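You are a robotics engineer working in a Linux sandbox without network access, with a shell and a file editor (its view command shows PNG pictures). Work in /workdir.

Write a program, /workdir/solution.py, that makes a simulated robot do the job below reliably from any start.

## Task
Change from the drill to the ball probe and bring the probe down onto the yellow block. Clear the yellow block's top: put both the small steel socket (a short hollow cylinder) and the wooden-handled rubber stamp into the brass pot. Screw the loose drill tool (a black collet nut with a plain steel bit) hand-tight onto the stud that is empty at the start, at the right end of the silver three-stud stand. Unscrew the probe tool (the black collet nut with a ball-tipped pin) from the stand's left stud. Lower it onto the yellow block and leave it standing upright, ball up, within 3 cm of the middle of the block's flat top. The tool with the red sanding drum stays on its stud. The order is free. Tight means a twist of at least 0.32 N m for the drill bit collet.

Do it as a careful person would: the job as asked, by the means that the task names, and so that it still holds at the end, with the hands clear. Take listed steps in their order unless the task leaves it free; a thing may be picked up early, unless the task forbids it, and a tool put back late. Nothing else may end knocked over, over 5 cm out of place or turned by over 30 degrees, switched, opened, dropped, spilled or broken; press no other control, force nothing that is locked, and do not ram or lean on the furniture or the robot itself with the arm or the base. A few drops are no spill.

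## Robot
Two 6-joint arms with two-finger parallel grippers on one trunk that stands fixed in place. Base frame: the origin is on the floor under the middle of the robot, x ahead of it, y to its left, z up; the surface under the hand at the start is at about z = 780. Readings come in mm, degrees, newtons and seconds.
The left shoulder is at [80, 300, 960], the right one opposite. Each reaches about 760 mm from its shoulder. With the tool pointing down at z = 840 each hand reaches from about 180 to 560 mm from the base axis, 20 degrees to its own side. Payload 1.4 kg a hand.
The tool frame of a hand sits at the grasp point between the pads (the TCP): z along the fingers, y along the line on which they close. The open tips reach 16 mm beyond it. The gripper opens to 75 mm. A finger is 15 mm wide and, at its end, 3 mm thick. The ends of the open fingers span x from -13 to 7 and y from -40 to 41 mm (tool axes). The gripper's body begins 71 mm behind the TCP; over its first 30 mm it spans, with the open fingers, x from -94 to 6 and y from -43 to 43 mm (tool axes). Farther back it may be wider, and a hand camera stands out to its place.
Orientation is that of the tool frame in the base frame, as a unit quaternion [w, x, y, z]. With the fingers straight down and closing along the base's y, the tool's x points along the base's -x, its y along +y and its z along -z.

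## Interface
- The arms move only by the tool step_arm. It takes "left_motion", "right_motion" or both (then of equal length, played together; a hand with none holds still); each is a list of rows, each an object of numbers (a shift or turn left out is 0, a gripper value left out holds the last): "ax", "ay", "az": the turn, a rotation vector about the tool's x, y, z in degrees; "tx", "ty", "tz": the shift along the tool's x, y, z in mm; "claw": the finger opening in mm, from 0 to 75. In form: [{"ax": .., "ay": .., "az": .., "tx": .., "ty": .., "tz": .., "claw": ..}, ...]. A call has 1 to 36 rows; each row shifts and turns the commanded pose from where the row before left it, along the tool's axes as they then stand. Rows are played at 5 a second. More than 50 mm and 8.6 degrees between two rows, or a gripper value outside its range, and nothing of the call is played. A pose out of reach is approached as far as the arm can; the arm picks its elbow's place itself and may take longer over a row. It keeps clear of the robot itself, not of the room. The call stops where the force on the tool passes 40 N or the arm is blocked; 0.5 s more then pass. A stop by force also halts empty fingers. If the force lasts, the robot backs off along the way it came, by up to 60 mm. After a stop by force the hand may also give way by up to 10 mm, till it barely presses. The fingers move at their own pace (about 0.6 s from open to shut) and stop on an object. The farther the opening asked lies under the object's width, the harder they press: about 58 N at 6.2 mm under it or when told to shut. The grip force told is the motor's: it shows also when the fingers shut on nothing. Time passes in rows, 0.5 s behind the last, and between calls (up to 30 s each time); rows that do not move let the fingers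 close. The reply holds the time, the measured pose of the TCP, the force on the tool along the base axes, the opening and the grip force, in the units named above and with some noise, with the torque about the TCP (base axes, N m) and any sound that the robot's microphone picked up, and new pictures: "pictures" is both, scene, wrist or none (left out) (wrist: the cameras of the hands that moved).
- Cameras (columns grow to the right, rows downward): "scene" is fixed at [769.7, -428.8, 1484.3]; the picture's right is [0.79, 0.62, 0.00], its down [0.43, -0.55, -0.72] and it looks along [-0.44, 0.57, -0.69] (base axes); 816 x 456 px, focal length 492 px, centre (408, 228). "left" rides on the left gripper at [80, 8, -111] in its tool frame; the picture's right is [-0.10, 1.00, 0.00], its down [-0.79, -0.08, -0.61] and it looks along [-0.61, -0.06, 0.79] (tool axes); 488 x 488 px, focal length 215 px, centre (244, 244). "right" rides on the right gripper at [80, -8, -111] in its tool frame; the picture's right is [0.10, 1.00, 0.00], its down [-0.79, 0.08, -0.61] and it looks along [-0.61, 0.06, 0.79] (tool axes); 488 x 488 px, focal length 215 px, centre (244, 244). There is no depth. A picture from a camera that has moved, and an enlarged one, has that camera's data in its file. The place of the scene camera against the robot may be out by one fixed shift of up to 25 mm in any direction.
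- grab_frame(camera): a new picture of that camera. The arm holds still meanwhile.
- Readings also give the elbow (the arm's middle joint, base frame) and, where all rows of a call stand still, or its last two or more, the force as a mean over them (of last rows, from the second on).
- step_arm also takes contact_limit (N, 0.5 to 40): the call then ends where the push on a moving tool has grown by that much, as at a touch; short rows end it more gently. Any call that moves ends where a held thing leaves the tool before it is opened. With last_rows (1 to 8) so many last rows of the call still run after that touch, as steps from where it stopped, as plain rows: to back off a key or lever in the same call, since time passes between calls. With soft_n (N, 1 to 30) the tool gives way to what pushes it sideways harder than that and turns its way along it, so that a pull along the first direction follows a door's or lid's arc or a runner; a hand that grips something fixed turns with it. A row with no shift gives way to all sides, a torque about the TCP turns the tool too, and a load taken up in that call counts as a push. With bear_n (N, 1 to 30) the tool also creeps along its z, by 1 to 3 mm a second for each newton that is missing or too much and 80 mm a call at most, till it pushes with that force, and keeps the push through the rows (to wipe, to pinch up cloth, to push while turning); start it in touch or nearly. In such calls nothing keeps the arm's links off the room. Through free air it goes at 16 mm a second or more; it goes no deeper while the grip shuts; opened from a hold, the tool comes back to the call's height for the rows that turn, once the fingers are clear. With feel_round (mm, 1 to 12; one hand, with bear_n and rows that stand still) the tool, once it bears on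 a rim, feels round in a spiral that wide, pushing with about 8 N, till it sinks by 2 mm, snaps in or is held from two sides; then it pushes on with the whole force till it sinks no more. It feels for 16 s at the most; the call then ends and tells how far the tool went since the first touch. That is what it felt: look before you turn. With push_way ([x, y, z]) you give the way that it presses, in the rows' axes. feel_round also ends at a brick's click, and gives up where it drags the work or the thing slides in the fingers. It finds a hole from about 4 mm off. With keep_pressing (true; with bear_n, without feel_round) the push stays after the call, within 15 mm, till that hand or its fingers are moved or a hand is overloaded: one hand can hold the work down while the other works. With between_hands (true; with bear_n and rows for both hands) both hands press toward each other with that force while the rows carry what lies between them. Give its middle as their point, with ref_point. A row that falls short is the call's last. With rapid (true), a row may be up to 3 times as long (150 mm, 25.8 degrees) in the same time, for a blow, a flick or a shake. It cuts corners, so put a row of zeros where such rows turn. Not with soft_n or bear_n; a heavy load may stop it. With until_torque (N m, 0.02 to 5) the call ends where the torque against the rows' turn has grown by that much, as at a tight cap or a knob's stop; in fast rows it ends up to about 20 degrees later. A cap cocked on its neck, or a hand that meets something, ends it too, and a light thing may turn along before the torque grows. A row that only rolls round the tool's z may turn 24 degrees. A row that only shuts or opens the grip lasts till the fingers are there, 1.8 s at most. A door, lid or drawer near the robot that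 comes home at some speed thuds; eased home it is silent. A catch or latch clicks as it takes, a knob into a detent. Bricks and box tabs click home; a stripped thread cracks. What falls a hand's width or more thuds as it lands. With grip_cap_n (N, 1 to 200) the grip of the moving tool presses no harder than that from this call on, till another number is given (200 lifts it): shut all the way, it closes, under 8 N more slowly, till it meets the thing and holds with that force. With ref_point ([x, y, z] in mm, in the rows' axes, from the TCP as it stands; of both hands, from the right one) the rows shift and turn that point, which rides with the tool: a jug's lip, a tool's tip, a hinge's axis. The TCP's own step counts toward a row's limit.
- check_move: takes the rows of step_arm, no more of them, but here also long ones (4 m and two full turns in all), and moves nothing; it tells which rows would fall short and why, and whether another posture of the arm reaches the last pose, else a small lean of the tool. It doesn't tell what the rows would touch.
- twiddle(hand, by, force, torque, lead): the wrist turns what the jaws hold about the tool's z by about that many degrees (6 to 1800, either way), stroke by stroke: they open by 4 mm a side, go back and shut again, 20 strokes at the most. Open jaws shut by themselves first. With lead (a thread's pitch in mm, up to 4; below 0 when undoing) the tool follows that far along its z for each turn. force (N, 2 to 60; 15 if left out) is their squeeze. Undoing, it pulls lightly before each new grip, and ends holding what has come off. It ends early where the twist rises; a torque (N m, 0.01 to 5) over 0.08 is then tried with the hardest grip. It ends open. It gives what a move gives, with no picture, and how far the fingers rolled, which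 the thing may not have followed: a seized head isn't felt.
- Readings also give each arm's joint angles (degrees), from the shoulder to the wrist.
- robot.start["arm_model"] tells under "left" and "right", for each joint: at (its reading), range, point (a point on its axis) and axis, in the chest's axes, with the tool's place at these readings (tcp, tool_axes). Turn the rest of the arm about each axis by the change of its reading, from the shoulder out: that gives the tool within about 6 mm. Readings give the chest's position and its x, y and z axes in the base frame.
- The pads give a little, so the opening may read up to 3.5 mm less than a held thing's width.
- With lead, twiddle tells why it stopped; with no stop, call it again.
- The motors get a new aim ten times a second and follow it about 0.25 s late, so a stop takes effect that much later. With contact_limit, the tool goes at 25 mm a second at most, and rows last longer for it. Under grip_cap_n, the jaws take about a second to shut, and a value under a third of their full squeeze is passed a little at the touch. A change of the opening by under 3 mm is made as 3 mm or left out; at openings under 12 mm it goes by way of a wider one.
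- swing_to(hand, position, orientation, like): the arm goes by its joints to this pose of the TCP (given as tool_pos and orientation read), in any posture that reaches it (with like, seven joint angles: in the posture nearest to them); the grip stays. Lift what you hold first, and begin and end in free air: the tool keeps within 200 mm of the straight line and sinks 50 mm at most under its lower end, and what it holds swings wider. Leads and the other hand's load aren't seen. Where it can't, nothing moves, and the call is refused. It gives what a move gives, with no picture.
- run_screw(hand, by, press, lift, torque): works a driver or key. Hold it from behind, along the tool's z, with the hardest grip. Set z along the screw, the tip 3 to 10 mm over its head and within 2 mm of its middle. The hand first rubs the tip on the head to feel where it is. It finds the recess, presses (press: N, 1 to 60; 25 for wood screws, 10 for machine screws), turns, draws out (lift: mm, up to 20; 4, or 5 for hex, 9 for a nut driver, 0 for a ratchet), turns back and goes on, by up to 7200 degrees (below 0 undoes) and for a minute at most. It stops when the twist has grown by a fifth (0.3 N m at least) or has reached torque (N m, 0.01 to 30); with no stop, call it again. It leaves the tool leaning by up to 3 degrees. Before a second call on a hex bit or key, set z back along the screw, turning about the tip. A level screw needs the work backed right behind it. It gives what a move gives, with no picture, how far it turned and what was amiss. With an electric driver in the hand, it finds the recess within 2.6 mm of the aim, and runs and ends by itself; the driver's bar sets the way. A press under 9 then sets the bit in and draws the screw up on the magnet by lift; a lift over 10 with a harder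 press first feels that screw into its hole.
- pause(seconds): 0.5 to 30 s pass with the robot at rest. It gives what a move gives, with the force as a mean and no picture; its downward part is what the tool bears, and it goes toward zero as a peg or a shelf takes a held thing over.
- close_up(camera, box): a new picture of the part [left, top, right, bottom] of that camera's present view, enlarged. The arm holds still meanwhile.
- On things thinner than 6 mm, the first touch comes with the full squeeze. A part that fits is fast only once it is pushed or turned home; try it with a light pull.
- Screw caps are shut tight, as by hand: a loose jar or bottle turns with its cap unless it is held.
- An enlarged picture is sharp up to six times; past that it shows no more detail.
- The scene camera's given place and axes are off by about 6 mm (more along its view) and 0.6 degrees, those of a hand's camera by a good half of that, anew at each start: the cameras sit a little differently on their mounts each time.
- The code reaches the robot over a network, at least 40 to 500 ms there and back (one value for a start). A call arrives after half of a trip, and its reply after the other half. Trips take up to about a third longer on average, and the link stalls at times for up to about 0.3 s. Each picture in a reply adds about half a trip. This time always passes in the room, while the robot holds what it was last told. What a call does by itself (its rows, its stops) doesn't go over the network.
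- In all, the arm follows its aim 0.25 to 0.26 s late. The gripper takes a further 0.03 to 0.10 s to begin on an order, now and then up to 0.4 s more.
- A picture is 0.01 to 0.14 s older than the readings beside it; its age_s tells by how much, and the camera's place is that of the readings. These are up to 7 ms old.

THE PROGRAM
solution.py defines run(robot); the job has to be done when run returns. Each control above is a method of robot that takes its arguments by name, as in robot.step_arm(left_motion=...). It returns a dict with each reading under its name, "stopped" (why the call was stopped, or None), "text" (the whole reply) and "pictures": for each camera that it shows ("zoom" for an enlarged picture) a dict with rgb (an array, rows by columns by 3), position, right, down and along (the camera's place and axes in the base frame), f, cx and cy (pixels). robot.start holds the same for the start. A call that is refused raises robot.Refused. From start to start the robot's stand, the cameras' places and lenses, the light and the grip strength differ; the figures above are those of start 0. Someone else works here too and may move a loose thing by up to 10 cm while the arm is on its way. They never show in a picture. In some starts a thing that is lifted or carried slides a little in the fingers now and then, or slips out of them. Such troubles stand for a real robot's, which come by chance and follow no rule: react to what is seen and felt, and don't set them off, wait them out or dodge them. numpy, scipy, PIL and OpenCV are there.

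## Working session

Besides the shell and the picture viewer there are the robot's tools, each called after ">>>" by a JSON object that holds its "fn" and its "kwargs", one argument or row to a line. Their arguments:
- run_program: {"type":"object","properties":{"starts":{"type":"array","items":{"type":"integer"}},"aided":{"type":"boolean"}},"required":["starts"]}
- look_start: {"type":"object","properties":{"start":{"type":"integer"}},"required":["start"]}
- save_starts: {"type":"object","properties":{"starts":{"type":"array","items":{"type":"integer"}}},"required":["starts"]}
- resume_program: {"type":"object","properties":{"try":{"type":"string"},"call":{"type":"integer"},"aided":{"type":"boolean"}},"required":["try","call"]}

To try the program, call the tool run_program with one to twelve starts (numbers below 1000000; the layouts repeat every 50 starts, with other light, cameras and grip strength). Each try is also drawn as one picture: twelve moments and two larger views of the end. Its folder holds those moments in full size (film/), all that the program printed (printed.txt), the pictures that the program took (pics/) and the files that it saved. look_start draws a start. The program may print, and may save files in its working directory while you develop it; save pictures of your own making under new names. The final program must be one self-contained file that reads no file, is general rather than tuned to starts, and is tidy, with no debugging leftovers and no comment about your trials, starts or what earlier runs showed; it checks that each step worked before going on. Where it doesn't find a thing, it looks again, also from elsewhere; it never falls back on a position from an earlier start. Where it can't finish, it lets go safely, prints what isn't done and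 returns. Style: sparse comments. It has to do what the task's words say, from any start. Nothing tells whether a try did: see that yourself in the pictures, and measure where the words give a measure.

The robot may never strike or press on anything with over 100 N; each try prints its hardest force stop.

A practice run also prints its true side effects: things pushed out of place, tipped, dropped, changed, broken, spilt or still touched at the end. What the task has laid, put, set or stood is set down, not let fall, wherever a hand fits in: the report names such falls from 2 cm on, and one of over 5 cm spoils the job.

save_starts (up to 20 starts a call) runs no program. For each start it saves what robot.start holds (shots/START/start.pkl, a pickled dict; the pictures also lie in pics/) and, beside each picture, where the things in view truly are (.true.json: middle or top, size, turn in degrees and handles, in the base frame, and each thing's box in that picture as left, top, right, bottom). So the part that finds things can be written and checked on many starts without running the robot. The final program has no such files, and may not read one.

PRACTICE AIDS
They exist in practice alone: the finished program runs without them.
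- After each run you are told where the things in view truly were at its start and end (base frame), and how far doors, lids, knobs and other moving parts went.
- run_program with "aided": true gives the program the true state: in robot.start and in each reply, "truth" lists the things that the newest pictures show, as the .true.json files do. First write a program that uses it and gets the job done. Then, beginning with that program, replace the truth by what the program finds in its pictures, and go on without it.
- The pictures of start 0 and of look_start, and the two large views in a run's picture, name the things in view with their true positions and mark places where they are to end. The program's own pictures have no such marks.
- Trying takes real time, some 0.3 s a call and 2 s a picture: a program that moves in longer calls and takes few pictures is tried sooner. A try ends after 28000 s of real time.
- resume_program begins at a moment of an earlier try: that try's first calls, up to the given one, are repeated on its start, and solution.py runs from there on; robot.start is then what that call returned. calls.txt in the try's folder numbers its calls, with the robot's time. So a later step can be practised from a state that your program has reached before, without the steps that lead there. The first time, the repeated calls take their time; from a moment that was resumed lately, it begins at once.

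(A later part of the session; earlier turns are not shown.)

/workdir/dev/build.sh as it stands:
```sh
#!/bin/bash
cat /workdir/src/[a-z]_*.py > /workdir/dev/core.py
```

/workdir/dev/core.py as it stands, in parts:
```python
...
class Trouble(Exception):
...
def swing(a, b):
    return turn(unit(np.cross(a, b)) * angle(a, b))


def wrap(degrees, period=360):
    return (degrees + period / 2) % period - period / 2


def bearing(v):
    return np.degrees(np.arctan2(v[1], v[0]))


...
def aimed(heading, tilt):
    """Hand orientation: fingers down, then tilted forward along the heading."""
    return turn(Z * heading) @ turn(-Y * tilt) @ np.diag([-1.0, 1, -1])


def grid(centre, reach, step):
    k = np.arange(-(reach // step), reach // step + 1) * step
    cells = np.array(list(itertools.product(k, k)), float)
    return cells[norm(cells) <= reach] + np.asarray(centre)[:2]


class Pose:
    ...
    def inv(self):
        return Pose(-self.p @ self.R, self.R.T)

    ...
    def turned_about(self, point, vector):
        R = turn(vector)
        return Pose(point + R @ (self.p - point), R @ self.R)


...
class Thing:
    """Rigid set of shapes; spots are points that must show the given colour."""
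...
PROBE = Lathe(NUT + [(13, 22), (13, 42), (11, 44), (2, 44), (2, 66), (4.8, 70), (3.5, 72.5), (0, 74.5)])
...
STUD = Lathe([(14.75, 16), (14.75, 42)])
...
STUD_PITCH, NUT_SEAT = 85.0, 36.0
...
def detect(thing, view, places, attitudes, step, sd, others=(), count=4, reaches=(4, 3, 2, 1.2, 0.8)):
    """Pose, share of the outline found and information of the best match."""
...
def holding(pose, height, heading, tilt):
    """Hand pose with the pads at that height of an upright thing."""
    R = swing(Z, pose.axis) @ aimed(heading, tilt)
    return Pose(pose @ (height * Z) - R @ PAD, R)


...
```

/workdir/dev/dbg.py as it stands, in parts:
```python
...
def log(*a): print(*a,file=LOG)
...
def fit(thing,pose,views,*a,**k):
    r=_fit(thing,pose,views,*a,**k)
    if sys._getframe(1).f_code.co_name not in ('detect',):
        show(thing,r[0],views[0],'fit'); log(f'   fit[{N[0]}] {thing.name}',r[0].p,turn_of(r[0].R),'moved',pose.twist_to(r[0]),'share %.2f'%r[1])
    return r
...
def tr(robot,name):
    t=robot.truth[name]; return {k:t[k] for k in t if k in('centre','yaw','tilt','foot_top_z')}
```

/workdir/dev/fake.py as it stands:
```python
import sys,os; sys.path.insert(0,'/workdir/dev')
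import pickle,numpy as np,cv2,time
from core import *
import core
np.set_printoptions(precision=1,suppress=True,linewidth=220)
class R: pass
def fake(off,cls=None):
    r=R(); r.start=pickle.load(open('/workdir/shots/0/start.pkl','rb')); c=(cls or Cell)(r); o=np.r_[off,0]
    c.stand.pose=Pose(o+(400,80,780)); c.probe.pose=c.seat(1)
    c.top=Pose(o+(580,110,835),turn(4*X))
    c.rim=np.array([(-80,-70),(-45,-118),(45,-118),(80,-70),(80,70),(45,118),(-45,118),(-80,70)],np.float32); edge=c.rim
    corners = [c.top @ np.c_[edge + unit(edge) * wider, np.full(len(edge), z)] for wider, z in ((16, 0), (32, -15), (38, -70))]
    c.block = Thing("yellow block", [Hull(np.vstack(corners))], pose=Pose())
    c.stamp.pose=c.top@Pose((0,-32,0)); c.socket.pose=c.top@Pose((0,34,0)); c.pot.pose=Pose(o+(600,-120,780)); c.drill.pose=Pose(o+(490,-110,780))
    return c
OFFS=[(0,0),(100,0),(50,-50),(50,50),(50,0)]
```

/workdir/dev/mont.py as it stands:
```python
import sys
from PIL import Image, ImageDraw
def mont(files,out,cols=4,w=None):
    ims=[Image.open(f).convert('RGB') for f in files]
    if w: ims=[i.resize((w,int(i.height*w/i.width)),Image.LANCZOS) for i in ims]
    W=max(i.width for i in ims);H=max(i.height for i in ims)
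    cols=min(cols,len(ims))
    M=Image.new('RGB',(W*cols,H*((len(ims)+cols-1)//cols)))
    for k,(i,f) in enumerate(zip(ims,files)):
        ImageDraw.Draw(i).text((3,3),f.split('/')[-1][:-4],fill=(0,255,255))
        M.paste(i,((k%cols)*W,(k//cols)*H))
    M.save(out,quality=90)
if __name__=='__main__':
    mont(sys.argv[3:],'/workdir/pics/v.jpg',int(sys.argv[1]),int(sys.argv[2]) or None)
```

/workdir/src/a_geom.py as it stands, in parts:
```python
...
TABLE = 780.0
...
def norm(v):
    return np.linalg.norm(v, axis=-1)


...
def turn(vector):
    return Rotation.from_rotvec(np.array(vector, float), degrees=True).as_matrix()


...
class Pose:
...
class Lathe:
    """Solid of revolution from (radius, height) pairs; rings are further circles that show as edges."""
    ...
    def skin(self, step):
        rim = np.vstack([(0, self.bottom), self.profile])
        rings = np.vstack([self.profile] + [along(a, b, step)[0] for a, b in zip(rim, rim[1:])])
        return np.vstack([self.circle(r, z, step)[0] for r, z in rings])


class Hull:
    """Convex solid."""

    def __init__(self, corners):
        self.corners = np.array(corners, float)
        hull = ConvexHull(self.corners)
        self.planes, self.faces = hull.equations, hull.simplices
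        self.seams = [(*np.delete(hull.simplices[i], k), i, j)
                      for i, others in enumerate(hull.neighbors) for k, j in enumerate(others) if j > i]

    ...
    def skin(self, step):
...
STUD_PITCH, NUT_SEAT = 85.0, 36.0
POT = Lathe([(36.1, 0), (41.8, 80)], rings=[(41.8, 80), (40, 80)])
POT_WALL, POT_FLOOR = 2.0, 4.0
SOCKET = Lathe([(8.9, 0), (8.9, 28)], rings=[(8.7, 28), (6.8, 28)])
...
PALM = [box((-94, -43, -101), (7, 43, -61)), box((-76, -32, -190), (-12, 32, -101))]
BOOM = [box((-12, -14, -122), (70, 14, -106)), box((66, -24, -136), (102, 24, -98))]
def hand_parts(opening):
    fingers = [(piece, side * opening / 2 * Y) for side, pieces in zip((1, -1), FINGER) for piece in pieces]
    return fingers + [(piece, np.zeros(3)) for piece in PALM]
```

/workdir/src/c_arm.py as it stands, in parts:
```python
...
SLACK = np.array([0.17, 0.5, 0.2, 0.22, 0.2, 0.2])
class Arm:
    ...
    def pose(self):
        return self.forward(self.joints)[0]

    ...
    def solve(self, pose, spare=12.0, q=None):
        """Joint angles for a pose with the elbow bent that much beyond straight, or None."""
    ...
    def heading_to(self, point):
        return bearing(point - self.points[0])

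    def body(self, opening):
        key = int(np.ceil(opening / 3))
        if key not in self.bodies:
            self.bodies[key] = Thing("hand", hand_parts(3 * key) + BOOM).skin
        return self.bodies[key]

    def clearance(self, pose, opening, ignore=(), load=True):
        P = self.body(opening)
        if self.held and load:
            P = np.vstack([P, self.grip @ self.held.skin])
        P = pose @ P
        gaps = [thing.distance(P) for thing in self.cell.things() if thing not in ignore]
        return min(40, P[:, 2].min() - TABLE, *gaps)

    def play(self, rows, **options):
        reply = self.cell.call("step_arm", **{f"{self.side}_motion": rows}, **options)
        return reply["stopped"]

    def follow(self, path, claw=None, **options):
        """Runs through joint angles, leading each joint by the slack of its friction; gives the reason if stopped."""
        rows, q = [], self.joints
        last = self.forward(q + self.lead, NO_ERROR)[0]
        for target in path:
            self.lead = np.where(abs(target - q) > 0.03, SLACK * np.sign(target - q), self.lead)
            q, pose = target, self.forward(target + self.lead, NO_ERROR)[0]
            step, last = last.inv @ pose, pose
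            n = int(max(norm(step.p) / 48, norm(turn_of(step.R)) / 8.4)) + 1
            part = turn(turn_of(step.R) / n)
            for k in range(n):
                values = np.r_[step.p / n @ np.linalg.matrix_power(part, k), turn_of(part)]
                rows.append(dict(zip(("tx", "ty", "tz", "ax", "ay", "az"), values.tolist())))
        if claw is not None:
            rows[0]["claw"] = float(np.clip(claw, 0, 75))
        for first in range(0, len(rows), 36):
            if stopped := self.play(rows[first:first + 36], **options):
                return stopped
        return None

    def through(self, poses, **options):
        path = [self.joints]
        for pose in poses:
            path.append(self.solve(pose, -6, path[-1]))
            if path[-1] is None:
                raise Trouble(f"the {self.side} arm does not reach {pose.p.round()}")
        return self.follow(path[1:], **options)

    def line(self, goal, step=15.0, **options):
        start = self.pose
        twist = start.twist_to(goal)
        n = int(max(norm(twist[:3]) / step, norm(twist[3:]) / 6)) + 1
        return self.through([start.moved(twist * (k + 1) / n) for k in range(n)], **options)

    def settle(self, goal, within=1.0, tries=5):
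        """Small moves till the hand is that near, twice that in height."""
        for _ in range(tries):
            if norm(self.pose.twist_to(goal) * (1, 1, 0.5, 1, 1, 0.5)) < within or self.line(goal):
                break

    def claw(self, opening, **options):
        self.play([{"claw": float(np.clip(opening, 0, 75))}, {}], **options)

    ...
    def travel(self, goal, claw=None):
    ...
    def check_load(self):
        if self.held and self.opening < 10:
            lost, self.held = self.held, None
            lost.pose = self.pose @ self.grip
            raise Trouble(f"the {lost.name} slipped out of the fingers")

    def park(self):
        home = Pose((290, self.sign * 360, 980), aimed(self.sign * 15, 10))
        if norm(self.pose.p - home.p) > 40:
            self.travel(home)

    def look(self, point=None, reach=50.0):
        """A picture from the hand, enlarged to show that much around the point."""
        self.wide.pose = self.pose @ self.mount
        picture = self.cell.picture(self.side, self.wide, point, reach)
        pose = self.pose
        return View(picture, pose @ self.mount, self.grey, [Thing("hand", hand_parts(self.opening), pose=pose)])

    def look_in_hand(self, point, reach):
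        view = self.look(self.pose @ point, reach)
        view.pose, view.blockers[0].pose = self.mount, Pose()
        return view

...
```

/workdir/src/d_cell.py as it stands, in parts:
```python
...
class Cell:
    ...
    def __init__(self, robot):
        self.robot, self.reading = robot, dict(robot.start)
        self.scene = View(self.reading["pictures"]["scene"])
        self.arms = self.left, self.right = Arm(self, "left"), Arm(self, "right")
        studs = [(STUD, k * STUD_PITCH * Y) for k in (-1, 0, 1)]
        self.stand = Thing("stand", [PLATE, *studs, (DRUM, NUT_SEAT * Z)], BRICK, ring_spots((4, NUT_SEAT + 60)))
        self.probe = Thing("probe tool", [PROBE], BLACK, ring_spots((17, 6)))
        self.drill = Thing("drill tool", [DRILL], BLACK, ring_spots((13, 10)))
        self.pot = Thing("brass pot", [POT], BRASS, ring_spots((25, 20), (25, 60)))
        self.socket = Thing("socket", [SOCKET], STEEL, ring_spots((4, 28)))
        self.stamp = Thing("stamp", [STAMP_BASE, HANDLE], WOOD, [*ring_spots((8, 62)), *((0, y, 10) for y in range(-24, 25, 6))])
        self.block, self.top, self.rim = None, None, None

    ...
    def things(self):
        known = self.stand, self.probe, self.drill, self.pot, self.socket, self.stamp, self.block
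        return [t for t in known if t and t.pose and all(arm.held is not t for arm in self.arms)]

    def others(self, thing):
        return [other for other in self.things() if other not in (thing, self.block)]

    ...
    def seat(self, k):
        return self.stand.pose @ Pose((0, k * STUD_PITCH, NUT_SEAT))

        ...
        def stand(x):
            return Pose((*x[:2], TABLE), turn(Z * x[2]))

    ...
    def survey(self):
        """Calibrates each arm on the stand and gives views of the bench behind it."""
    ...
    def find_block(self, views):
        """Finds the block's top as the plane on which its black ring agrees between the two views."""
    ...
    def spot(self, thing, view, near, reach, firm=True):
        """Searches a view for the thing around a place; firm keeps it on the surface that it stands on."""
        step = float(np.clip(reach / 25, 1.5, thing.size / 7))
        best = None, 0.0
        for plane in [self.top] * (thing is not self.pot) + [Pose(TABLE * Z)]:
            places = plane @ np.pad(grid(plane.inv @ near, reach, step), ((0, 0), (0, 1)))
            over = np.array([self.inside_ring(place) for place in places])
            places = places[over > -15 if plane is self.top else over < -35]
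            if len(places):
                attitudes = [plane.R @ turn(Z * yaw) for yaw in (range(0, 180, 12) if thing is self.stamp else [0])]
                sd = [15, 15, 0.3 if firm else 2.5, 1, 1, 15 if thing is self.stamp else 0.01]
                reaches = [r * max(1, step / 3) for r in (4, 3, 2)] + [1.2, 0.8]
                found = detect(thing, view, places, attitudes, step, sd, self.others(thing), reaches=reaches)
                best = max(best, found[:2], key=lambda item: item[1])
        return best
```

View /workdir/pics/v.jpg

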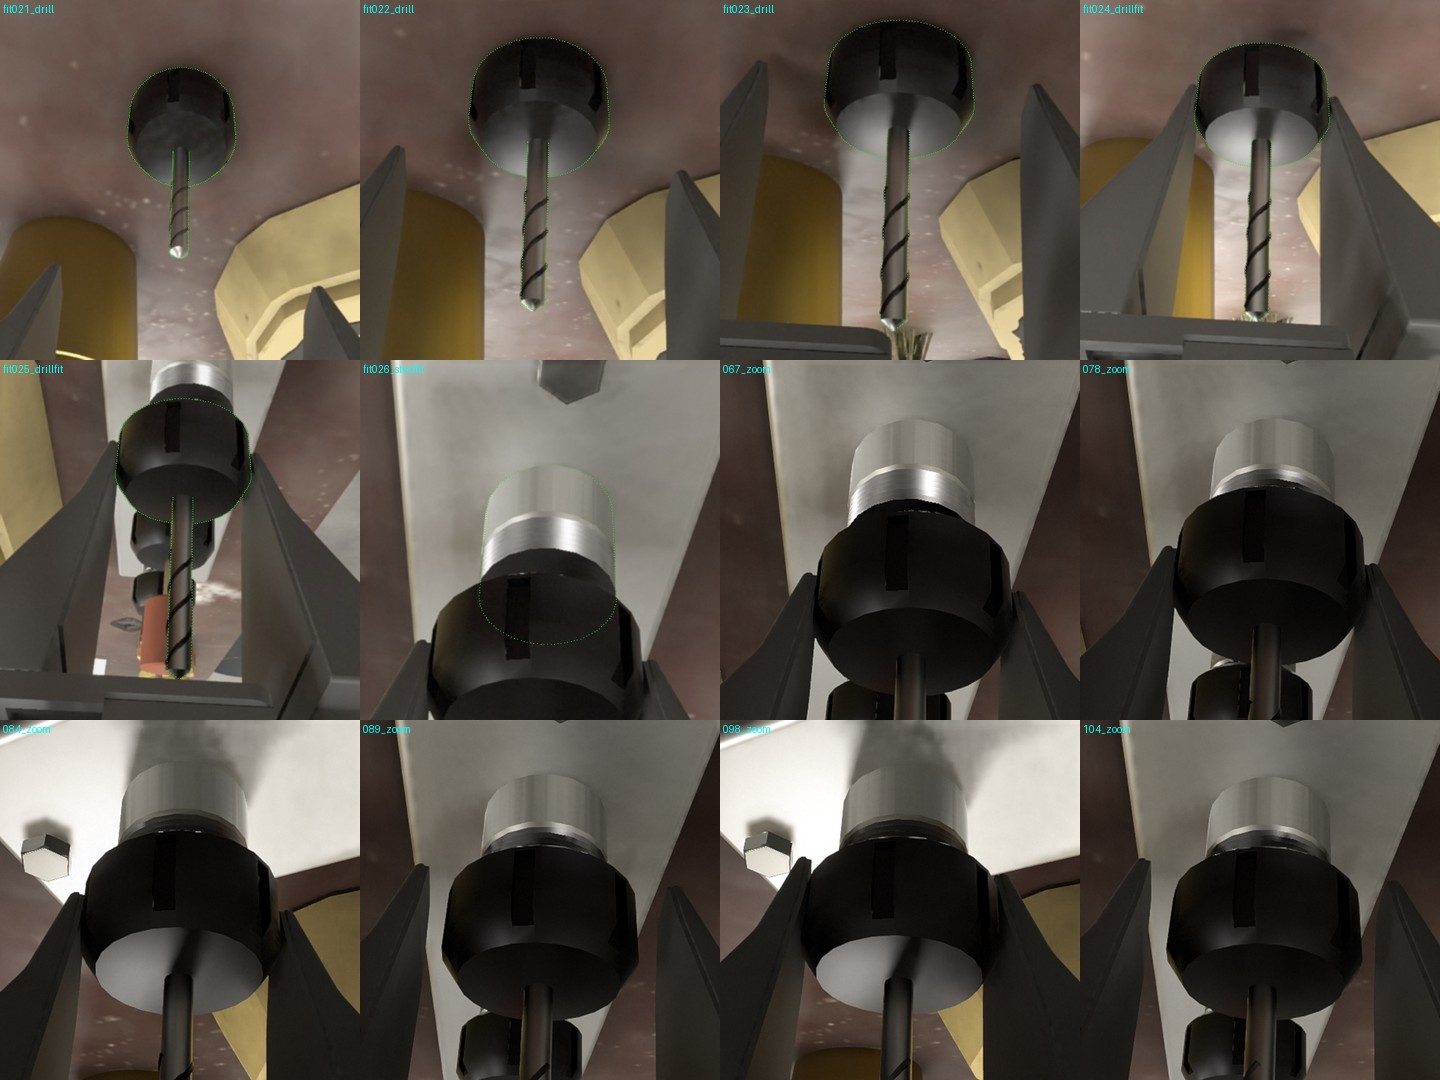

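```bash
cd /workdir; python3 - <<'E'
s=open('src/a_geom.py').read()
s=s.replace('''class Hull:
''','''class Cup(Lathe):
    """Open vessel; distances are to its wall."""

    def distance(self, P):
        wall = np.interp(P[:, 2], *self.profile.T[::-1]) - 1
        return np.hypot(norm(P[:, :2]) - wall, np.maximum(P[:, 2] - self.top, 0)) - 1


class Hull:
''')
s=s.replace("POT = Lathe(","POT = Cup(").replace("POT_WALL, POT_FLOOR = 2.0, 4.0","POT_FLOOR = 4.0")
open('src/a_geom.py','w').write(s)
s=open('src/c_arm.py').read()
a=s.index('    def body'); b=s.index('    def play')
s=s[:a]+'''    def body(self, opening):
        key = round(opening / 2)
        if key not in self.bodies:
            self.bodies[key] = np.vstack([shape.skin(9 if shape in PALM + BOOM else 4) + at
                                          for shape, at in hand_parts(2 * key) + [(shape, 0) for shape in BOOM]])
        return self.bodies[key]

    def gap(self, P, ignore=()):
        return min(40, P[:, 2].min() - TABLE, *(thing.distance(P) for thing in self.cell.things() if thing not in ignore))

    def clearance(self, pose, opening):
        load = [self.grip @ self.held.skin] if self.held else []
        return self.gap(pose @ np.vstack([self.body(opening), *load]))

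    def room(self, pose, opening, ignore=()):
        """Clearance of the hand at its work, where the fingers may come nearer to things than the rest."""
        P = self.body(opening)
        fingers = P[:, 2] > -55
        return min(self.gap(pose @ P[fingers], ignore) + 12, self.gap(pose @ P[~fingers], ignore))

    def choose(self, candidates, opening, ignore=(), rise=50.0):
        """The best of (cost, pose, ...) that is in reach and free, also that much higher; or None."""
        best = None
        for cost, pose, *rest in sorted(candidates, key=lambda item: item[0]):
            if best and cost > best[0]:
                break
            if all(self.solve(pose + up * Z, 10) is not None for up in (0, rise)):
                room = self.room(pose, opening, ignore)
                cost += 2 * max(0, 18 - room)
                if room > 10 and (not best or cost < best[0]):
                    best = cost, pose, *rest
        return best

'''+s[b:]
open('src/c_arm.py','w').write(s)
s=open('src/d_cell.py').read()
s=s.replace('''                found = detect(thing, view, places, attitudes, step, sd, self.others(thing), reaches=reaches)''','''                others = self.others(thing) + [self.block] * (plane is not self.top)
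                found = detect(thing, view, places, attitudes, step, sd, others, reaches=reaches)''')
open('src/d_cell.py','w').write(s)
E
dev/build.sh; cat > dev/p.py <<'E'
from fake import *
ASIDES=range(-48,49,12)
def grasp(arm,th,pose,height,opening,tilts=range(0,61,5)):
    h=arm.heading_to(pose.p)
    return arm.choose([(t+abs(a)*.15,holding(pose,height,h+a,t),t,a) for t in tilts for a in ASIDES],opening,[th])
def f(b): return None if b is None else (round(b[0]),)+tuple(b[2:])
for mounted in (0,1):
  for off in OFFS:
    c=fake(off); t0=time.time()
    if mounted: c.drill.pose=c.seat(-1)
    print(off,'mounted' if mounted else '')
    print('  socket L',f(b:=grasp(c.left,c.socket,c.socket.pose,22,40)),'R',f(grasp(c.right,c.socket,c.socket.pose,22,40)),'stamp L',f(grasp(c.left,c.stamp,c.stamp.pose,61,55)),'R',f(grasp(c.right,c.stamp,c.stamp.pose,61,55)),'%.1fs'%(time.time()-t0))
    out=[]
    for xy in ((-45,-95),(-20,-100),(10,-100),(-60,-70),(-60,-30)):
        p=c.top@Pose((*xy,0))
        out.append((xy,f(grasp(c.left,c.socket,p,22,30)),f(grasp(c.right,c.socket,p,22,40))))
    print('  relay',out)
    out=[]
    for z in (4,14,24):
        h=c.right.heading_to(c.pot.pose.p)
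        cand=[(t+abs(a)*.15,holding(c.pot.pose@Pose(turn(Z*(h+a))@(r*X)+z*Z),22,h+a,t),t,a,r) for t in range(15,61,5) for a in ASIDES for r in (23,)]
        out.append((z,f(c.right.choose(cand,26,[c.socket],100))))
    print('  pot socket',out)
    print('  pot stamp',[f(c.right.choose([(abs(a)*.15,holding(c.pot.pose+4*Z,61,h+a,t),t,a) for a in ASIDES],42,[c.stamp],100)) for t in range(30,66,5)])
    c.socket.pose=c.stamp.pose=None
    print('  probe',f(grasp(c.left,c.probe,c.top,12,54)))
E
cd dev; python3 p.py
```

```text
(0, 0) 
  socket L (25, 25, 0) R None stamp L (35, 35, 0) R (45, 45, 0) 1.2s
  relay [((-45, -95), (25, 25, 0), (25, 25, 0)), ((-20, -100), (30, 30, 0), (30, 30, 0)), ((10, -100), (44, 40, 24), (35, 35, 0)), ((-60, -70), (20, 20, 0), (25, 25, 0)), ((-60, -30), (20, 20, 0), (30, 30, 0))]
  pot socket [(4, None), (14, None), (24, (46, 35, 0, 23))]
  pot stamp [(2, 30, 0), (5, 35, 0), (9, 40, 0), (13, 45, 0), (13, 50, 0), (14, 55, 0), (13, 60, 0), (14, 65, 0)]
  probe (32, 25, 0)
(100, 0) 
  socket L (47, 45, -12) R None stamp L (50, 50, 0) R None 1.3s
  relay [((-45, -95), (54, 50, -24), (45, 45, 0)), ((-20, -100), None, (50, 50, 0)), ((10, -100), None, (55, 55, 0)), ((-60, -70), (50, 45, 36), (45, 45, 0)), ((-60, -30), (50, 35, 0), (52, 50, 0))]
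  pot socket [(4, None), (14, None), (24, None)]
  pot stamp [None, None, None, None, (13, 50, 0), (14, 55, 0), (13, 60, 0), (14, 65, 0)]
  probe (53, 45, 0)
(50, -50) 
  socket L (40, 40, 0) R None stamp L (45, 45, 0) R (50, 50, 0) 1.3s
  relay [((-45, -95), (49, 45, -24), (30, 30, 0)), ((-20, -100), (60, 50, 24), (35, 35, 0)), ((10, -100), (59, 55, 24), (40, 40, 0)), ((-60, -70), (37, 35, -12), (30, 30, 0)), ((-60, -30), (39, 30, 0), (35, 35, 0))]
  pot socket [(4, None), (14, None), (24, None)]
  pot stamp [None, None, (9, 40, 0), (13, 45, 0), (13, 50, 0), (14, 55, 0), (13, 60, 0), (14, 65, 0)]
  probe (48, 40, 0)
(50, 50) 
  socket L (30, 30, 0) R None stamp L (40, 40, 0) R (60, 60, 0) 1.2s
  relay [((-45, -95), (39, 35, -24), (40, 40, 0)), ((-20, -100), (42, 35, -12), (45, 45, 0)), ((10, -100), (49, 45, 24), (50, 50, 0)), ((-60, -70), (25, 25, 0), (40, 40, 0)), ((-60, -30), (25, 25, 0), (45, 45, 0))]
  pot socket [(4, None), (14, None), (24, None)]
  pot stamp [None, None, None, (13, 45, 0), (13, 50, 0), (14, 55, 0), (13, 60, 0), (14, 65, 0)]
  probe (42, 35, 0)
(50, 0) 
  socket L (35, 35, 0) R None stamp L (40, 40, 0) R (55, 55, 0) 1.3s
  relay [((-45, -95), (44, 40, -24), (35, 35, 0)), ((-20, -100), (49, 45, 24), (40, 40, 0)), ((10, -100), (54, 50, 24), (45, 45, 0)), ((-60, -70), (32, 30, -12), (35, 35, 0)), ((-60, -30), (25, 25, 0), (40, 40, 0))]
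  pot socket [(4, None), (14, None), (24, None)]
  pot stamp [None, None, (9, 40, 0), (13, 45, 0), (13, 50, 0), (14, 55, 0), (13, 60, 0), (14, 65, 0)]
  probe (42, 35, 0)
(0, 0) mounted
  socket L (25, 25, 0) R None stamp L (35, 35, 0) R (45, 45, 0) 1.2s
  relay [((-45, -95), (25, 25, 0), (25, 25, 0)), ((-20, -100), (30, 30, 0), (30, 30, 0)), ((10, -100), (50, 40, 12), (35, 35, 0)), ((-60, -70), (20, 20, 0), (25, 25, 0)), ((-60, -30), (20, 20, 0), (33, 30, 12))]
  pot socket [(4, None), (14, None), (24, (46, 35, 0, 23))]
  pot stamp [(2, 30, 0), (5, 35, 0), (9, 40, 0), (13, 45, 0), (13, 50, 0), (14, 55, 0), (13, 60, 0), (14, 65, 0)]
  probe (32, 25, 0)
(100, 0) mounted
  socket L (47, 45, -12) R None stamp L (50, 50, 0) R None 1.2s
  relay [((-45, -95), (54, 50, -24), (45, 45, 0)), ((-20, -100), None, (52, 50, 12)), ((10, -100), None, (55, 55, 0)), ((-60, -70), (56, 45, -36), (47, 45, 12)), ((-60, -30), (50, 35, 0), (65, 60, 36))]
  pot socket [(4, None), (14, None), (24, None)]
  pot stamp [None, None, None, None, (13, 50, 0), (14, 55, 0), (13, 60, 0), (14, 65, 0)]
  probe (53, 45, 0)
(50, -50) mounted
  socket L (40, 40, 0) R None stamp L (45, 45, 0) R (50, 50, 0) 1.3s
  relay [((-45, -95), (49, 45, -24), (30, 30, 0)), ((-20, -100), (61, 50, -12), (35, 35, 0)), ((10, -100), (65, 55, 12), (40, 40, 0)), ((-60, -70), (37, 35, -12), (32, 30, 12)), ((-60, -30), (39, 30, 0), (39, 35, 24))]
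  pot socket [(4, None), (14, None), (24, (55, 40, 0, 23))]
  pot stamp [None, None, (9, 40, 0), (13, 45, 0), (13, 50, 0), (14, 55, 0), (13, 60, 0), (14, 65, 0)]
  probe (48, 40, 0)
(50, 50) mounted
  socket L (30, 30, 0) R None stamp L (40, 40, 0) R (60, 60, 0) 1.2s
  relay [((-45, -95), (39, 35, -24), (40, 40, 0)), ((-20, -100), (42, 35, -12), (45, 45, 0)), ((10, -100), (49, 45, 12), (50, 50, 0)), ((-60, -70), (25, 25, 0), (42, 40, 12)), ((-60, -30), (25, 25, 0), (54, 50, 24))]
  pot socket [(4, None), (14, None), (24, None)]
  pot stamp [None, None, None, (13, 45, 0), (13, 50, 0), (14, 55, 0), (13, 60, 0), (14, 65, 0)]
  probe (42, 35, 0)
(50, 0) mounted
  socket L (35, 35, 0) R None stamp L (40, 40, 0) R (57, 55, -12) 1.3s
  relay [((-45, -95), (44, 40, -24), (35, 35, 0)), ((-20, -100), (49, 40, -12), (40, 40, 0)), ((10, -100), (62, 50, 12), (45, 45, 0)), ((-60, -70), (32, 30, -12), (37, 35, 12)), ((-60, -30), (25, 25, 0), (49, 45, 24))]
  pot socket [(4, None), (14, None), (24, None)]
  pot stamp [None, None, (9, 40, 0), (13, 45, 0), (13, 50, 0), (14, 55, 0), (13, 60, 0), (14, 65, 0)]
  probe (42, 35, 0)
```

```bash
cd /workdir/dev; cat > p.py <<'E'
from fake import *
for off,tp in zip(OFFS,(25,45,30,40,35)):
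    c=fake(off); a=c.right; c.drill.pose=c.seat(-1); t0=time.time()
    grip=holding(Pose(),22,0,tp).inv; S=grip@c.socket.skin; B=a.body(24); fing=B[:,2]>-55
    h=a.heading_to(c.pot.pose.p); print(off)
    for roll in (0,30,60,90,110,-60,-90,-110):
        res=[]
        for drop in (0,10,20):
            best=None
            for t in range(0,56,5):
                R=aimed(h,t)@turn(Z*roll)
                for xy in grid((0,0),25,5):
                    p=np.r_[c.pot.pose.p[:2]+xy-(R@grip@c.socket.centre if 0 else (R@(grip@c.socket.centre))[:2]),784+drop-(S@R.T)[:,2].min()]
                    pose=Pose(p,R)
                    g=min(c.pot.distance(pose@B[fing]),c.pot.distance(pose@S)+2,a.gap(pose@B[~fing])-6)
                    if g>0 and (best is None or g>best[0]) and a.solve(pose,8) is not None and a.solve(pose+(-70*R[:,2]),8) is not None: best=(g,t,xy)
            res.append('-' if best is None else '%.1f t%d %s'%best)
        print('  roll',roll,res)
E
sed -i 's/for xy in grid((0,0),25,5)/for xy in grid((0,0),24,8)/' p.py; time python3 p.py
```

```text
(0, 0)
  roll 0 ['-', '-', '5.0 t25 [8. 0.]']
  roll 30 ['-', '0.5 t25 [ 8. 16.]', '4.8 t20 [0. 8.]']
  roll 60 ['-', '-', '3.1 t20 [ 8. 16.]']
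  roll 90 ['-', '-', '-']
  roll 110 ['-', '-', '-']
  roll -60 ['-', '-', '3.1 t20 [16. -8.]']
  roll -90 ['-', '-', '1.3 t15 [ 16. -16.]']
  roll -110 ['-', '-', '-']
(100, 0)
  roll 0 ['-', '-', '-']
  roll 30 ['-', '-', '-']
  roll 60 ['-', '-', '-']
  roll 90 ['-', '-', '-']
  roll 110 ['-', '-', '-']
  roll -60 ['-', '-', '-']
  roll -90 ['-', '-', '-']
  roll -110 ['-', '-', '-']
(50, -50)
  roll 0 ['-', '-', '3.0 t30 [8. 0.]']
  roll 30 ['-', '-', '3.0 t30 [ 8. 16.]']
  roll 60 ['-', '-', '0.7 t30 [16. 16.]']
  roll 90 ['-', '-', '-']
  roll 110 ['-', '-', '-']
  roll -60 ['-', '-', '-']
  roll -90 ['-', '-', '-']
  roll -110 ['-', '-', '-']
(50, 50)
  roll 0 ['-', '-', '0.9 t40 [16.  8.]']
  roll 30 ['-', '-', '-']
  roll 60 ['-', '-', '-']
  roll 90 ['-', '-', '-']
  roll 110 ['-', '-', '-']
  roll -60 ['-', '-', '-']
  roll -90 ['-', '-', '-']
  roll -110 ['-', '-', '-']
(50, 0)
  roll 0 ['-', '-', '1.2 t40 [16.  8.]']
  roll 30 ['-', '-', '1.3 t35 [16. 16.]']
  roll 60 ['-', '-', '-']
  roll 90 ['-', '-', '-']
  roll 110 ['-', '-', '-']
  roll -60 ['-', '-', '-']
  roll -90 ['-', '-', '-']
  roll -110 ['-', '-', '-']
real	0m37.671s
user	0m37.731s
sys	0m0.064s
```

```bash
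cd /workdir/dev; cat > p.py <<'E'
from fake import *
for off,tp in zip(OFFS,(25,45,30,40,35)):
    c=fake(off); a=c.right; c.drill.pose=c.seat(-1); t0=time.time()
    grip=holding(Pose(),27,0,tp).inv; S=grip@c.socket.skin; B=a.body(20); fing=B[:,2]>-55
    h=a.heading_to(c.pot.pose.p); print(off)
    for roll in (0,20,40,60,90):
        res=[]
        for drop in (12,18,24,30):
            best=None
            for t in range(15,56,5):
                R=aimed(h,t)@turn(Z*roll); ok=None
                for xy in grid((0,0),26,4):
                    if xy[0]<0 or xy[1]<0: continue
                    p=np.r_[c.pot.pose.p[:2]+xy-(R@(grip@c.socket.centre))[:2],784+drop-(S@R.T)[:,2].min()]
                    pose=Pose(p,R)
                    g=min(c.pot.distance(pose@B[fing]),c.pot.distance(pose@S)+2,c.pot.distance(pose@B[~fing]))
                    if g>0 and (best is None or g>best[0]) and a.solve(pose,8) is not None and a.solve(pose+(-70*R[:,2]),8) is not None: best=(g,t,xy)
            res.append('-' if best is None else '%.1f t%d %s'%best)
        print('  roll',roll,res)
E
time python3 p.py
```

```text
(0, 0)
  roll 0 ['6.3 t25 [8. 4.]', '9.3 t30 [12.  4.]', '11.8 t30 [12.  4.]', '13.6 t30 [8. 4.]']
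  roll 20 ['5.8 t25 [8. 8.]', '8.7 t25 [8. 8.]', '11.4 t25 [4. 8.]', '15.0 t25 [4. 8.]']
  roll 40 ['5.5 t20 [ 0. 16.]', '8.0 t25 [ 8. 16.]', '10.8 t20 [ 0. 12.]', '12.7 t20 [0. 8.]']
  roll 60 ['3.9 t20 [ 4. 20.]', '6.2 t20 [ 4. 16.]', '8.7 t20 [ 4. 16.]', '11.2 t20 [ 4. 12.]']
  roll 90 ['0.3 t15 [ 8. 24.]', '2.2 t15 [ 8. 20.]', '4.8 t15 [ 8. 16.]', '8.1 t15 [ 4. 16.]']
(100, 0)
  roll 0 ['-', '0.5 t50 [24.  4.]', '3.3 t50 [24.  4.]', '7.0 t50 [20.  4.]']
  roll 20 ['-', '-', '0.5 t45 [ 8. 12.]', '4.1 t45 [ 8. 12.]']
  roll 40 ['-', '-', '-', '0.9 t45 [12. 20.]']
  roll 60 ['-', '-', '-', '-']
  roll 90 ['-', '-', '-', '-']
(50, -50)
  roll 0 ['4.5 t35 [20.  4.]', '7.6 t35 [16.  4.]', '10.4 t35 [16.  4.]', '12.7 t35 [12.  4.]']
  roll 20 ['3.9 t30 [ 8. 12.]', '6.5 t35 [16. 12.]', '9.1 t35 [12. 12.]', '11.5 t35 [12.  8.]']
  roll 40 ['1.8 t30 [16. 12.]', '5.5 t30 [12. 16.]', '8.5 t30 [12. 12.]', '10.6 t30 [ 8. 12.]']
  roll 60 ['-', '1.8 t30 [16. 16.]', '4.6 t30 [12. 16.]', '8.3 t30 [12. 12.]']
  roll 90 ['-', '-', '1.3 t25 [12. 20.]', '4.3 t20 [ 0. 20.]']
(50, 50)
  roll 0 ['2.7 t40 [20.  8.]', '5.8 t40 [20.  8.]', '8.2 t40 [16.  8.]', '10.6 t40 [12.  4.]']
  roll 20 ['0.2 t40 [16. 16.]', '3.5 t40 [16. 16.]', '6.5 t40 [12. 16.]', '9.6 t40 [12. 12.]']
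  roll 40 ['-', '0.1 t40 [16. 12.]', '2.0 t40 [16. 16.]', '5.6 t40 [12. 16.]']
  roll 60 ['-', '-', '1.1 t35 [12. 20.]', '4.8 t35 [12. 16.]']
  roll 90 ['-', '-', '-', '1.0 t30 [ 8. 24.]']
(50, 0)
  roll 0 ['3.9 t35 [16.  4.]', '7.4 t35 [16.  4.]', '9.9 t35 [12.  4.]', '13.3 t35 [12.  4.]']
  roll 20 ['2.9 t35 [12. 16.]', '5.7 t35 [16. 12.]', '9.1 t35 [12. 12.]', '12.0 t35 [ 8. 12.]']
  roll 40 ['0.5 t35 [20. 16.]', '2.8 t35 [16. 16.]', '5.6 t35 [16. 12.]', '8.5 t35 [12. 12.]']
  roll 60 ['-', '1.9 t30 [12. 16.]', '3.2 t30 [ 8. 16.]', '7.0 t30 [ 8. 12.]']
  roll 90 ['-', '-', '0.9 t25 [ 8. 24.]', '3.0 t25 [ 4. 20.]']
real	0m28.810s
user	0m28.878s
sys	0m0.084s
```

```bash
cd /workdir; python3 - <<'E'
s=open('src/c_arm.py').read()
s=s.replace('''    def follow(self, path, claw=None, **options):''','''    def follow(self, path, claw=None, lead=True, **options):''')
s=s.replace("self.lead = np.where(abs(target - q) > 0.03, SLACK","self.lead = np.where(lead & (abs(target - q) > 0.03), SLACK")
s=s.replace('''    def claw(self''','''    def touch_down(self, depth, push=8.0):
        """Sinks by that depth at most, till the hand lags by push; gives the lag."""
        start, sunk = self.pose, 0.0
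        while (lag := sunk - start.p[2] + self.pose.p[2]) < push and sunk - lag < depth:
            if self.line(self.pose + -4 * Z):
                break
            sunk += 4
        return lag

    def ease(self, lag):
        """Takes a push away without lifting the hand."""
        if lag > 2:
            self.line(self.pose + (lag - 1) * Z, lead=False)

    def upright(self, place, heading):
        """Hand pose that stands the held thing on a place."""
        back = self.grip.inv
        return place @ Pose(R=turn(Z * (heading + 90 - bearing(place.R @ back.R @ Y)))) @ back

    def claw(self''')
open('src/c_arm.py','w').write(s)
E
cat > src/e_job.py <<'E'


# ---------------------------------------------------------------- the job

SEEN = 0.55
ASIDES = range(-48, 49, 12)
THREAD = 6.0


def holding(place, thing, heading, tilt):
    """Hand pose with the pads on a thing that stands at a place."""
    R = swing(Z, place.axis) @ aimed(heading, tilt)
    return Pose(place @ (thing.height * Z) - R @ thing.pad, R)


class Job(Cell):
    def take_stock(self):
        views = self.survey()
        if not self.find_block(views):
            raise Trouble("the yellow block was not found")
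        for thing, near, reach in ((self.stamp, self.top.p, 140), (self.socket, self.top.p, 140),
                                   (self.pot, self.stand.pose.p, 400), (self.drill, self.stand.pose.p, 350)):
            pose, share = max((self.spot(thing, view, near, reach) for view in views), key=lambda item: item[1])
            thing.pose = pose if share > SEEN else None

    def sight(self, arm, thing, reach):
        """Looks at a thing from where the hand is and updates its pose."""
        view = arm.look(thing.pose @ thing.centre, thing.size + reach)
        pose, share = self.spot(thing, view, thing.pose.p, reach, firm=False)
        if share > SEEN:
            thing.pose = pose
        return share > SEEN

    def sight_on_stand(self, arm, shape, k, height):
        """Corrects the stand's place by a close look at a stud or at the tool on it."""
        thing = Thing("stud", [shape], pose=self.seat(k) + height * Z)
        view = arm.look(thing.pose @ thing.centre, thing.size + 15)
        if arm.held:
            arm.held.pose = arm.pose @ arm.grip
        pose, share, _ = fit(thing, thing.pose, [view], [5, 5, 2] + [0.01] * 3, [arm.held] if arm.held else [], (6, 5, 4, 3, 2, 1.2, 0.8))
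        if share < SEEN:
            raise Trouble("the stand is not where it was")
        self.stand.pose = self.stand.pose + (pose.p - thing.pose.p)

    def check_grip(self, arm):
        """Measures how the held thing sits in the fingers."""
        thing = arm.held
        view = arm.look_in_hand(arm.grip @ thing.centre, thing.size + 10)
        loose = 6 if thing is self.stamp else 1.5
        pose, share, _ = fit(thing, arm.grip, [view], [4, 1, 4, loose, 6, loose], reaches=(5, 4, 3, 2, 1.2, 0.8))
        if share > SEEN:
            arm.grip = pose
        return share > SEEN

    def grasp_for(self, arm, thing, place, least=0, most=60):
        """Cost, hand pose, heading and tilt of the steepest free grasp."""
        heading = arm.heading_to(place.p)
        candidates = [(tilt + 0.15 * abs(aside), holding(place, thing, heading + aside, tilt), heading + aside, tilt)
                      for tilt in range(least, most + 1, 5) for aside in ASIDES]
        return arm.choose(candidates, thing.width + 18, [thing])

    def pick(self, arm, thing, least=0):
        plan = self.grasp_for(arm, thing, thing.pose, least)
        if not plan:
            raise Trouble(f"the {thing.name} is out of reach")

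        def grasp():
            return holding(thing.pose, thing, *plan[2:])

        first = thing.pose.p
        arm.travel(grasp() + (thing.skin[:, 2].max() - thing.height + 30) * Z, thing.width + 22)
        if not self.sight(arm, thing, 20) or norm(thing.pose.p - first) > 15:
            raise Trouble(f"the {thing.name} has been moved")
        arm.line(grasp() + 16 * Z, 10)
        arm.settle(grasp() + 12 * Z, 2)
        if not self.sight(arm, thing, 8):
            raise Trouble(f"the {thing.name} has been moved")
        arm.line(grasp(), 5)
        arm.settle(grasp(), 1.5)
        arm.claw(0)
        if abs(arm.opening - thing.width) > 4:
            raise Trouble(f"the fingers missed the {thing.name}")
        arm.held, arm.grip = thing, arm.pose.inv @ thing.pose
        arm.line(arm.pose + 18 * Z, 6)
        arm.check_load()
        self.check_grip(arm)

    def release(self, arm, wider, rise):
        thing, arm.held = arm.held, None
        thing.pose = arm.pose @ arm.grip
        arm.claw(arm.opening + wider)
        arm.line(arm.pose + rise * Z, 10)

    def sweep(self, arm, thing, seat):
        """The headings of the longest free stroke around a seat."""
        natural = arm.heading_to(seat.p)
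        runs = [[]]
        for heading in natural + np.arange(-104, 105, 8):
            if arm.choose([(0, arm.upright(seat, heading))], thing.width + 14, [thing], 25):
                runs[-1].append(heading)
            else:
                runs.append([])
        run = max(runs, key=len)
        if len(run) < 6:
            raise Trouble(f"there is no room to turn the {thing.name}")
        return sorted(sorted(run, key=lambda heading: abs(heading - natural))[:16])
E
python3 - <<'E'
s=open('/workdir/src/d_cell.py').read()
s=s.replace('''        self.block, self.top''','''        for thing, width, height, pad in ((self.probe, 41.5, 13, (-1, 0, 10)), (self.drill, 41.5, 13, (-1, 0, 10)),
                                          (self.socket, 17.8, 25, (-1, 0, 10)), (self.stamp, 31.5, 61, (-4, 0, 5))):
            thing.width, thing.height, thing.pad = width, height, np.array(pad, float)
        self.block, self.top''')
open('/workdir/src/d_cell.py','w').write(s)
E
dev/build.sh
cat > solution.py <<'E'
import sys; sys.path.insert(0,'/workdir/dev')
from dbg import *
@wrap_run
def run(robot):
    c=Job(robot); c.take_stock(); a=c.right; d=c.drill
    c.pick(a,d,20)
    H=c.sweep(a,d,c.seat(-1)); log(H)
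    def at(h,z): return a.upright(c.seat(-1)+z*Z,h)
    def rel(): return c.seat(-1).inv@(a.pose@a.grip.p)
    def T(n='drill bit collet'):
        a.look(a.pose.p,40); log('TRUTH',tr(robot,n))
    a.travel(at(H[-1],32)); a.settle(at(H[-1],24),2); c.check_grip(a); c.sight_on_stand(a,STUD,-1,-NUT_SEAT)
    a.line(at(H[-1],14),5); a.settle(at(H[-1],12),0.8); log('rel',rel()); T()
    lag=a.touch_down(12,10); log('rel',rel(),lag)
    for s in range(16):
        z=rel()[2]
        st=a.through([at(h,z) for h in H[-2::-1]],until_torque=0.25); log('rel',rel()); T()
        if st: break
        if s<2: a.ease(lag)
        a.claw(56); a.through([at(h,z-0.6) for h in H[1:]]); a.settle(at(H[-1],z-0.6),1.5,2); a.claw(0)
        if s<1: lag=a.touch_down(12,8)
    a.claw(56); hh=bearing(a.pose.axis); a.through([at(h,z) for h in H if h>hh]+[at(H[-1],z)]); a.settle(at(H[-1],z),1.5,2); a.claw(0)
    h0=bearing(a.pose.R@Y)
    for i in range(16):
        p=a.pose; a.through([p.turned_about(p@a.grip.p,-2.5*Z)]); log('turned',wrap(h0-bearing(a.pose.R@Y)))
    T()
    a.claw(56); a.line(a.pose+80*Z); a.held=None; d.pose=c.seat(-1); a.park()
    a=c.left; d=c.probe; sk,stp=c.socket.pose,c.stamp.pose; c.socket.pose=c.stamp.pose=None
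    plan=c.grasp_for(a,d,c.top,20); c.socket.pose,c.stamp.pose=sk,stp
    a.grip=holding(Pose(),d,0,plan[3]).inv; H=c.sweep(a,d,c.seat(1)); log(plan[2:],H)
    def at(h,z): return a.upright(c.seat(1)+z*Z,h)
    def rel(): return c.seat(1).inv@(a.pose@a.grip.p)
    a.travel(at(H[0],90),64); c.sight_on_stand(a,PROBE,1,0); a.line(at(H[0],14),10); c.sight_on_stand(a,PROBE,1,0); a.line(at(H[0],0),5); a.settle(at(H[0],0)); a.claw(0)
    h0=bearing(a.pose.R@Y)
    for i in range(6):
        p=a.pose; a.through([p.turned_about(p@a.grip.p,2*Z)]); log('turned',wrap(h0-bearing(a.pose.R@Y)))
    for s in range(16):
        z=rel()[2]
        a.through([at(h,z) for h in H[(2 if s==0 else 1):]]); log('rel',rel()); T('ball probe collet')
        z=rel()[2]; a.line(a.pose+12*Z,6); log('pulled',rel()[2]-z)
        if rel()[2]-z>6: break
        a.line(a.pose+-12*Z)
        a.claw(56); a.through([at(h,s*.6+.6) for h in H[-2::-1]]); a.settle(at(H[0],s*.6+.6),1.5,2); a.claw(0)
E
```

```text
(no output)
```

>>> {"fn": "run_program", "kwargs": {
  "starts": [1],
  "aided": true
}}

```text
start 1: the program ran to its end; ended at 39 s after 22 calls; force stops 0; side effects: none; picture: runs/010_start1/film.png
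truly, at the start (base frame, mm): socket middle [680.0, 144.0, 852.0], turned -90.0 degrees; brass oil pot middle [700.0, -120.0, 820.0], turned -90.0 degrees; rubber stamp middle [680.0, 78.0, 872.0], turned -90.0 degrees; right collet stud middle [500.0, -5.0, 809.0], turned -90.0 degrees; left collet stud middle [500.0, 165.0, 809.0], turned -90.0 degrees; ball probe collet middle [500.0, 165.0, 853.0], turned -90.0 degrees; yellow block top top [680.0, 110.0, 835.0], turned 0.0 degrees; sanding block middle [480.0, 480.0, 795.0], turned -80.0 degrees; sanding drum collet middle [500.0, 80.0, 853.0], turned -90.0 degrees; drill bit collet middle [590.0, -110.0, 817.0], turned -90.0 degrees; small yellow block middle [678.0, 110.0, 813.0], turned 0.0 degrees; sponge middle [480.0, 630.0, 796.0]; index card middle [610.0, 640.0, 781.0], turned -95.0 degrees
truly, at the end (base frame, mm): socket middle [680.0, 144.0, 852.0], turned -90.0 degrees; brass oil pot middle [700.0, -120.0, 820.0], turned -90.0 degrees; rubber stamp middle [680.0, 78.0, 872.0], turned -90.0 degrees; right collet stud middle [500.0, -5.0, 809.0], turned -90.0 degrees; left collet stud middle [500.0, 165.0, 809.0], turned -90.0 degrees; ball probe collet middle [500.0, 165.0, 853.0], turned -90.0 degrees; yellow block top top [680.0, 110.0, 835.0], turned 0.0 degrees; drill bit collet middle [590.0, -110.0, 817.0], turned -90.0 degrees; sanding drum collet middle [500.0, 80.0, 853.0], turned -90.0 degrees; small yellow block middle [678.0, 110.0, 813.0], turned 0.0 degrees; sanding block middle [480.0, 480.0, 795.0], turned -80.0 degrees; sponge middle [480.0, 630.0, 796.0]
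Traceback (most recent call last):
  File "/workdir/dev/dbg.py", line 43, in run
    try: body(s)
         ~~~~^^^
  File "solution.py", line 6, in run
    c.pick(a,d,20)
    ~~~~~~^^^^^^^^
  File "/workdir/dev/core.py", line 973, in pick
    raise Trouble(f"the {thing.name} has been moved")
core.Trouble: the drill tool has been moved
```

```bash
cd /workdir/runs/010_start1; grep -E "detect|fingers" log.txt | cut -c1-130; tail -n 14 log.txt | head -4 | cut -c1-200;  python3 ../../dev/mont.py 4 300 fit001* fit004* $(ls fit*drill*.jpg | tail -n 4) $(ls fit*pot* | head -2)
```

```text
   fingers [-0.3 -0.4 -0.9] 0.94
   detect[1] stand [501.1  90.8 775.8] [ 2.4  1.1 -2.4] share 0.61 1.4s
   detect[2] stand [508.7  76.1 780. ] [-0.1  0.3 -1.9] share 0.81 0.5s
   detect[3] stand [508.8  79.5 780. ] [ 0.2 -0.1 -1.5] share 0.77 0.4s
   fingers [ 3.7  0.4 -6.4] 0.93
   detect[4] stand [506.5 110.5 793.9] [ 4.6 -2.5  0. ] share 0.84 0.4s
   detect[5] stand [503.   78.7 779.7] [ 0.8 -1.4 -1.1] share 0.87 0.4s
   detect[6] stand [502.   74.1 780.1] [ 0.4 -0.3 -1.5] share 0.87 0.4s
   detect[7] stamp [685.6  70.1 828.7] [  2.5  -7.3 178.6] share 0.83 0.5s
   detect[8] stamp [766.4  41.7 780. ] [ 0.   0.2 76.1] share 0.65 0.3s
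   detect[9] stamp [690.2  73.8 828.7] [ 4.6 -0.3 -1.2] share 0.78 0.5s
   detect[10] stamp [796.1 112.9 780. ] [ -0.5   0.4 164. ] share 0.62 0.3s
   detect[11] socket [685.3 136.3 834.1] [ 4.8 -0.2 -0. ] share 0.62 0.2s
   detect[12] socket [553.3 164.9 780. ] [-0.1 -0.   0. ] share 0.25 0.2s
   detect[13] socket [688.8 137.5 834.5] [ 4.8 -0.3 -0. ] share 0.88 0.2s
   detect[14] socket [801.1 104.8 780. ] [-0.   0.1  0. ] share 0.81 0.2s
   detect[15] brass pot [ 693.8 -126.6  780. ] [0.6 0.6 0. ] share 0.68 0.4s
   detect[16] brass pot [556.   50.2 780. ] [0.  0.9 0. ] share 0.22 0.3s
   detect[17] drill tool [682.2 -26.2 820.6] [ 5.1 -0.5  0. ] share 0.34 0.1s
   detect[18] drill tool [ 585.1 -114.6  779.9] [ 0.5 -0.  -0. ] share 0.69 0.3s
   detect[19] drill tool [762.5 202.3 840.3] [ 4.8 -0.4  0. ] share 0.37 0.2s
   detect[20] drill tool share 0.00 0.3s
   detect[21] drill tool share 0.00 0.0s
#21 t=38.5 step_arm r n=15 [63.5]  p=[583.4, -101.0, 881.0] F=[-0.3, 0.2, -1.9] M=[-0.04, 0.01, -0.08] w=63.9 g=0.1
#22 close_up {'camera': 'right', 'box': [166, 108, 321, 262]}
   detect[21] drill tool share 0.00 0.0s
Traceback (most recent call last):ls: cannot access 'fit*pot*': No such file or directory
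```

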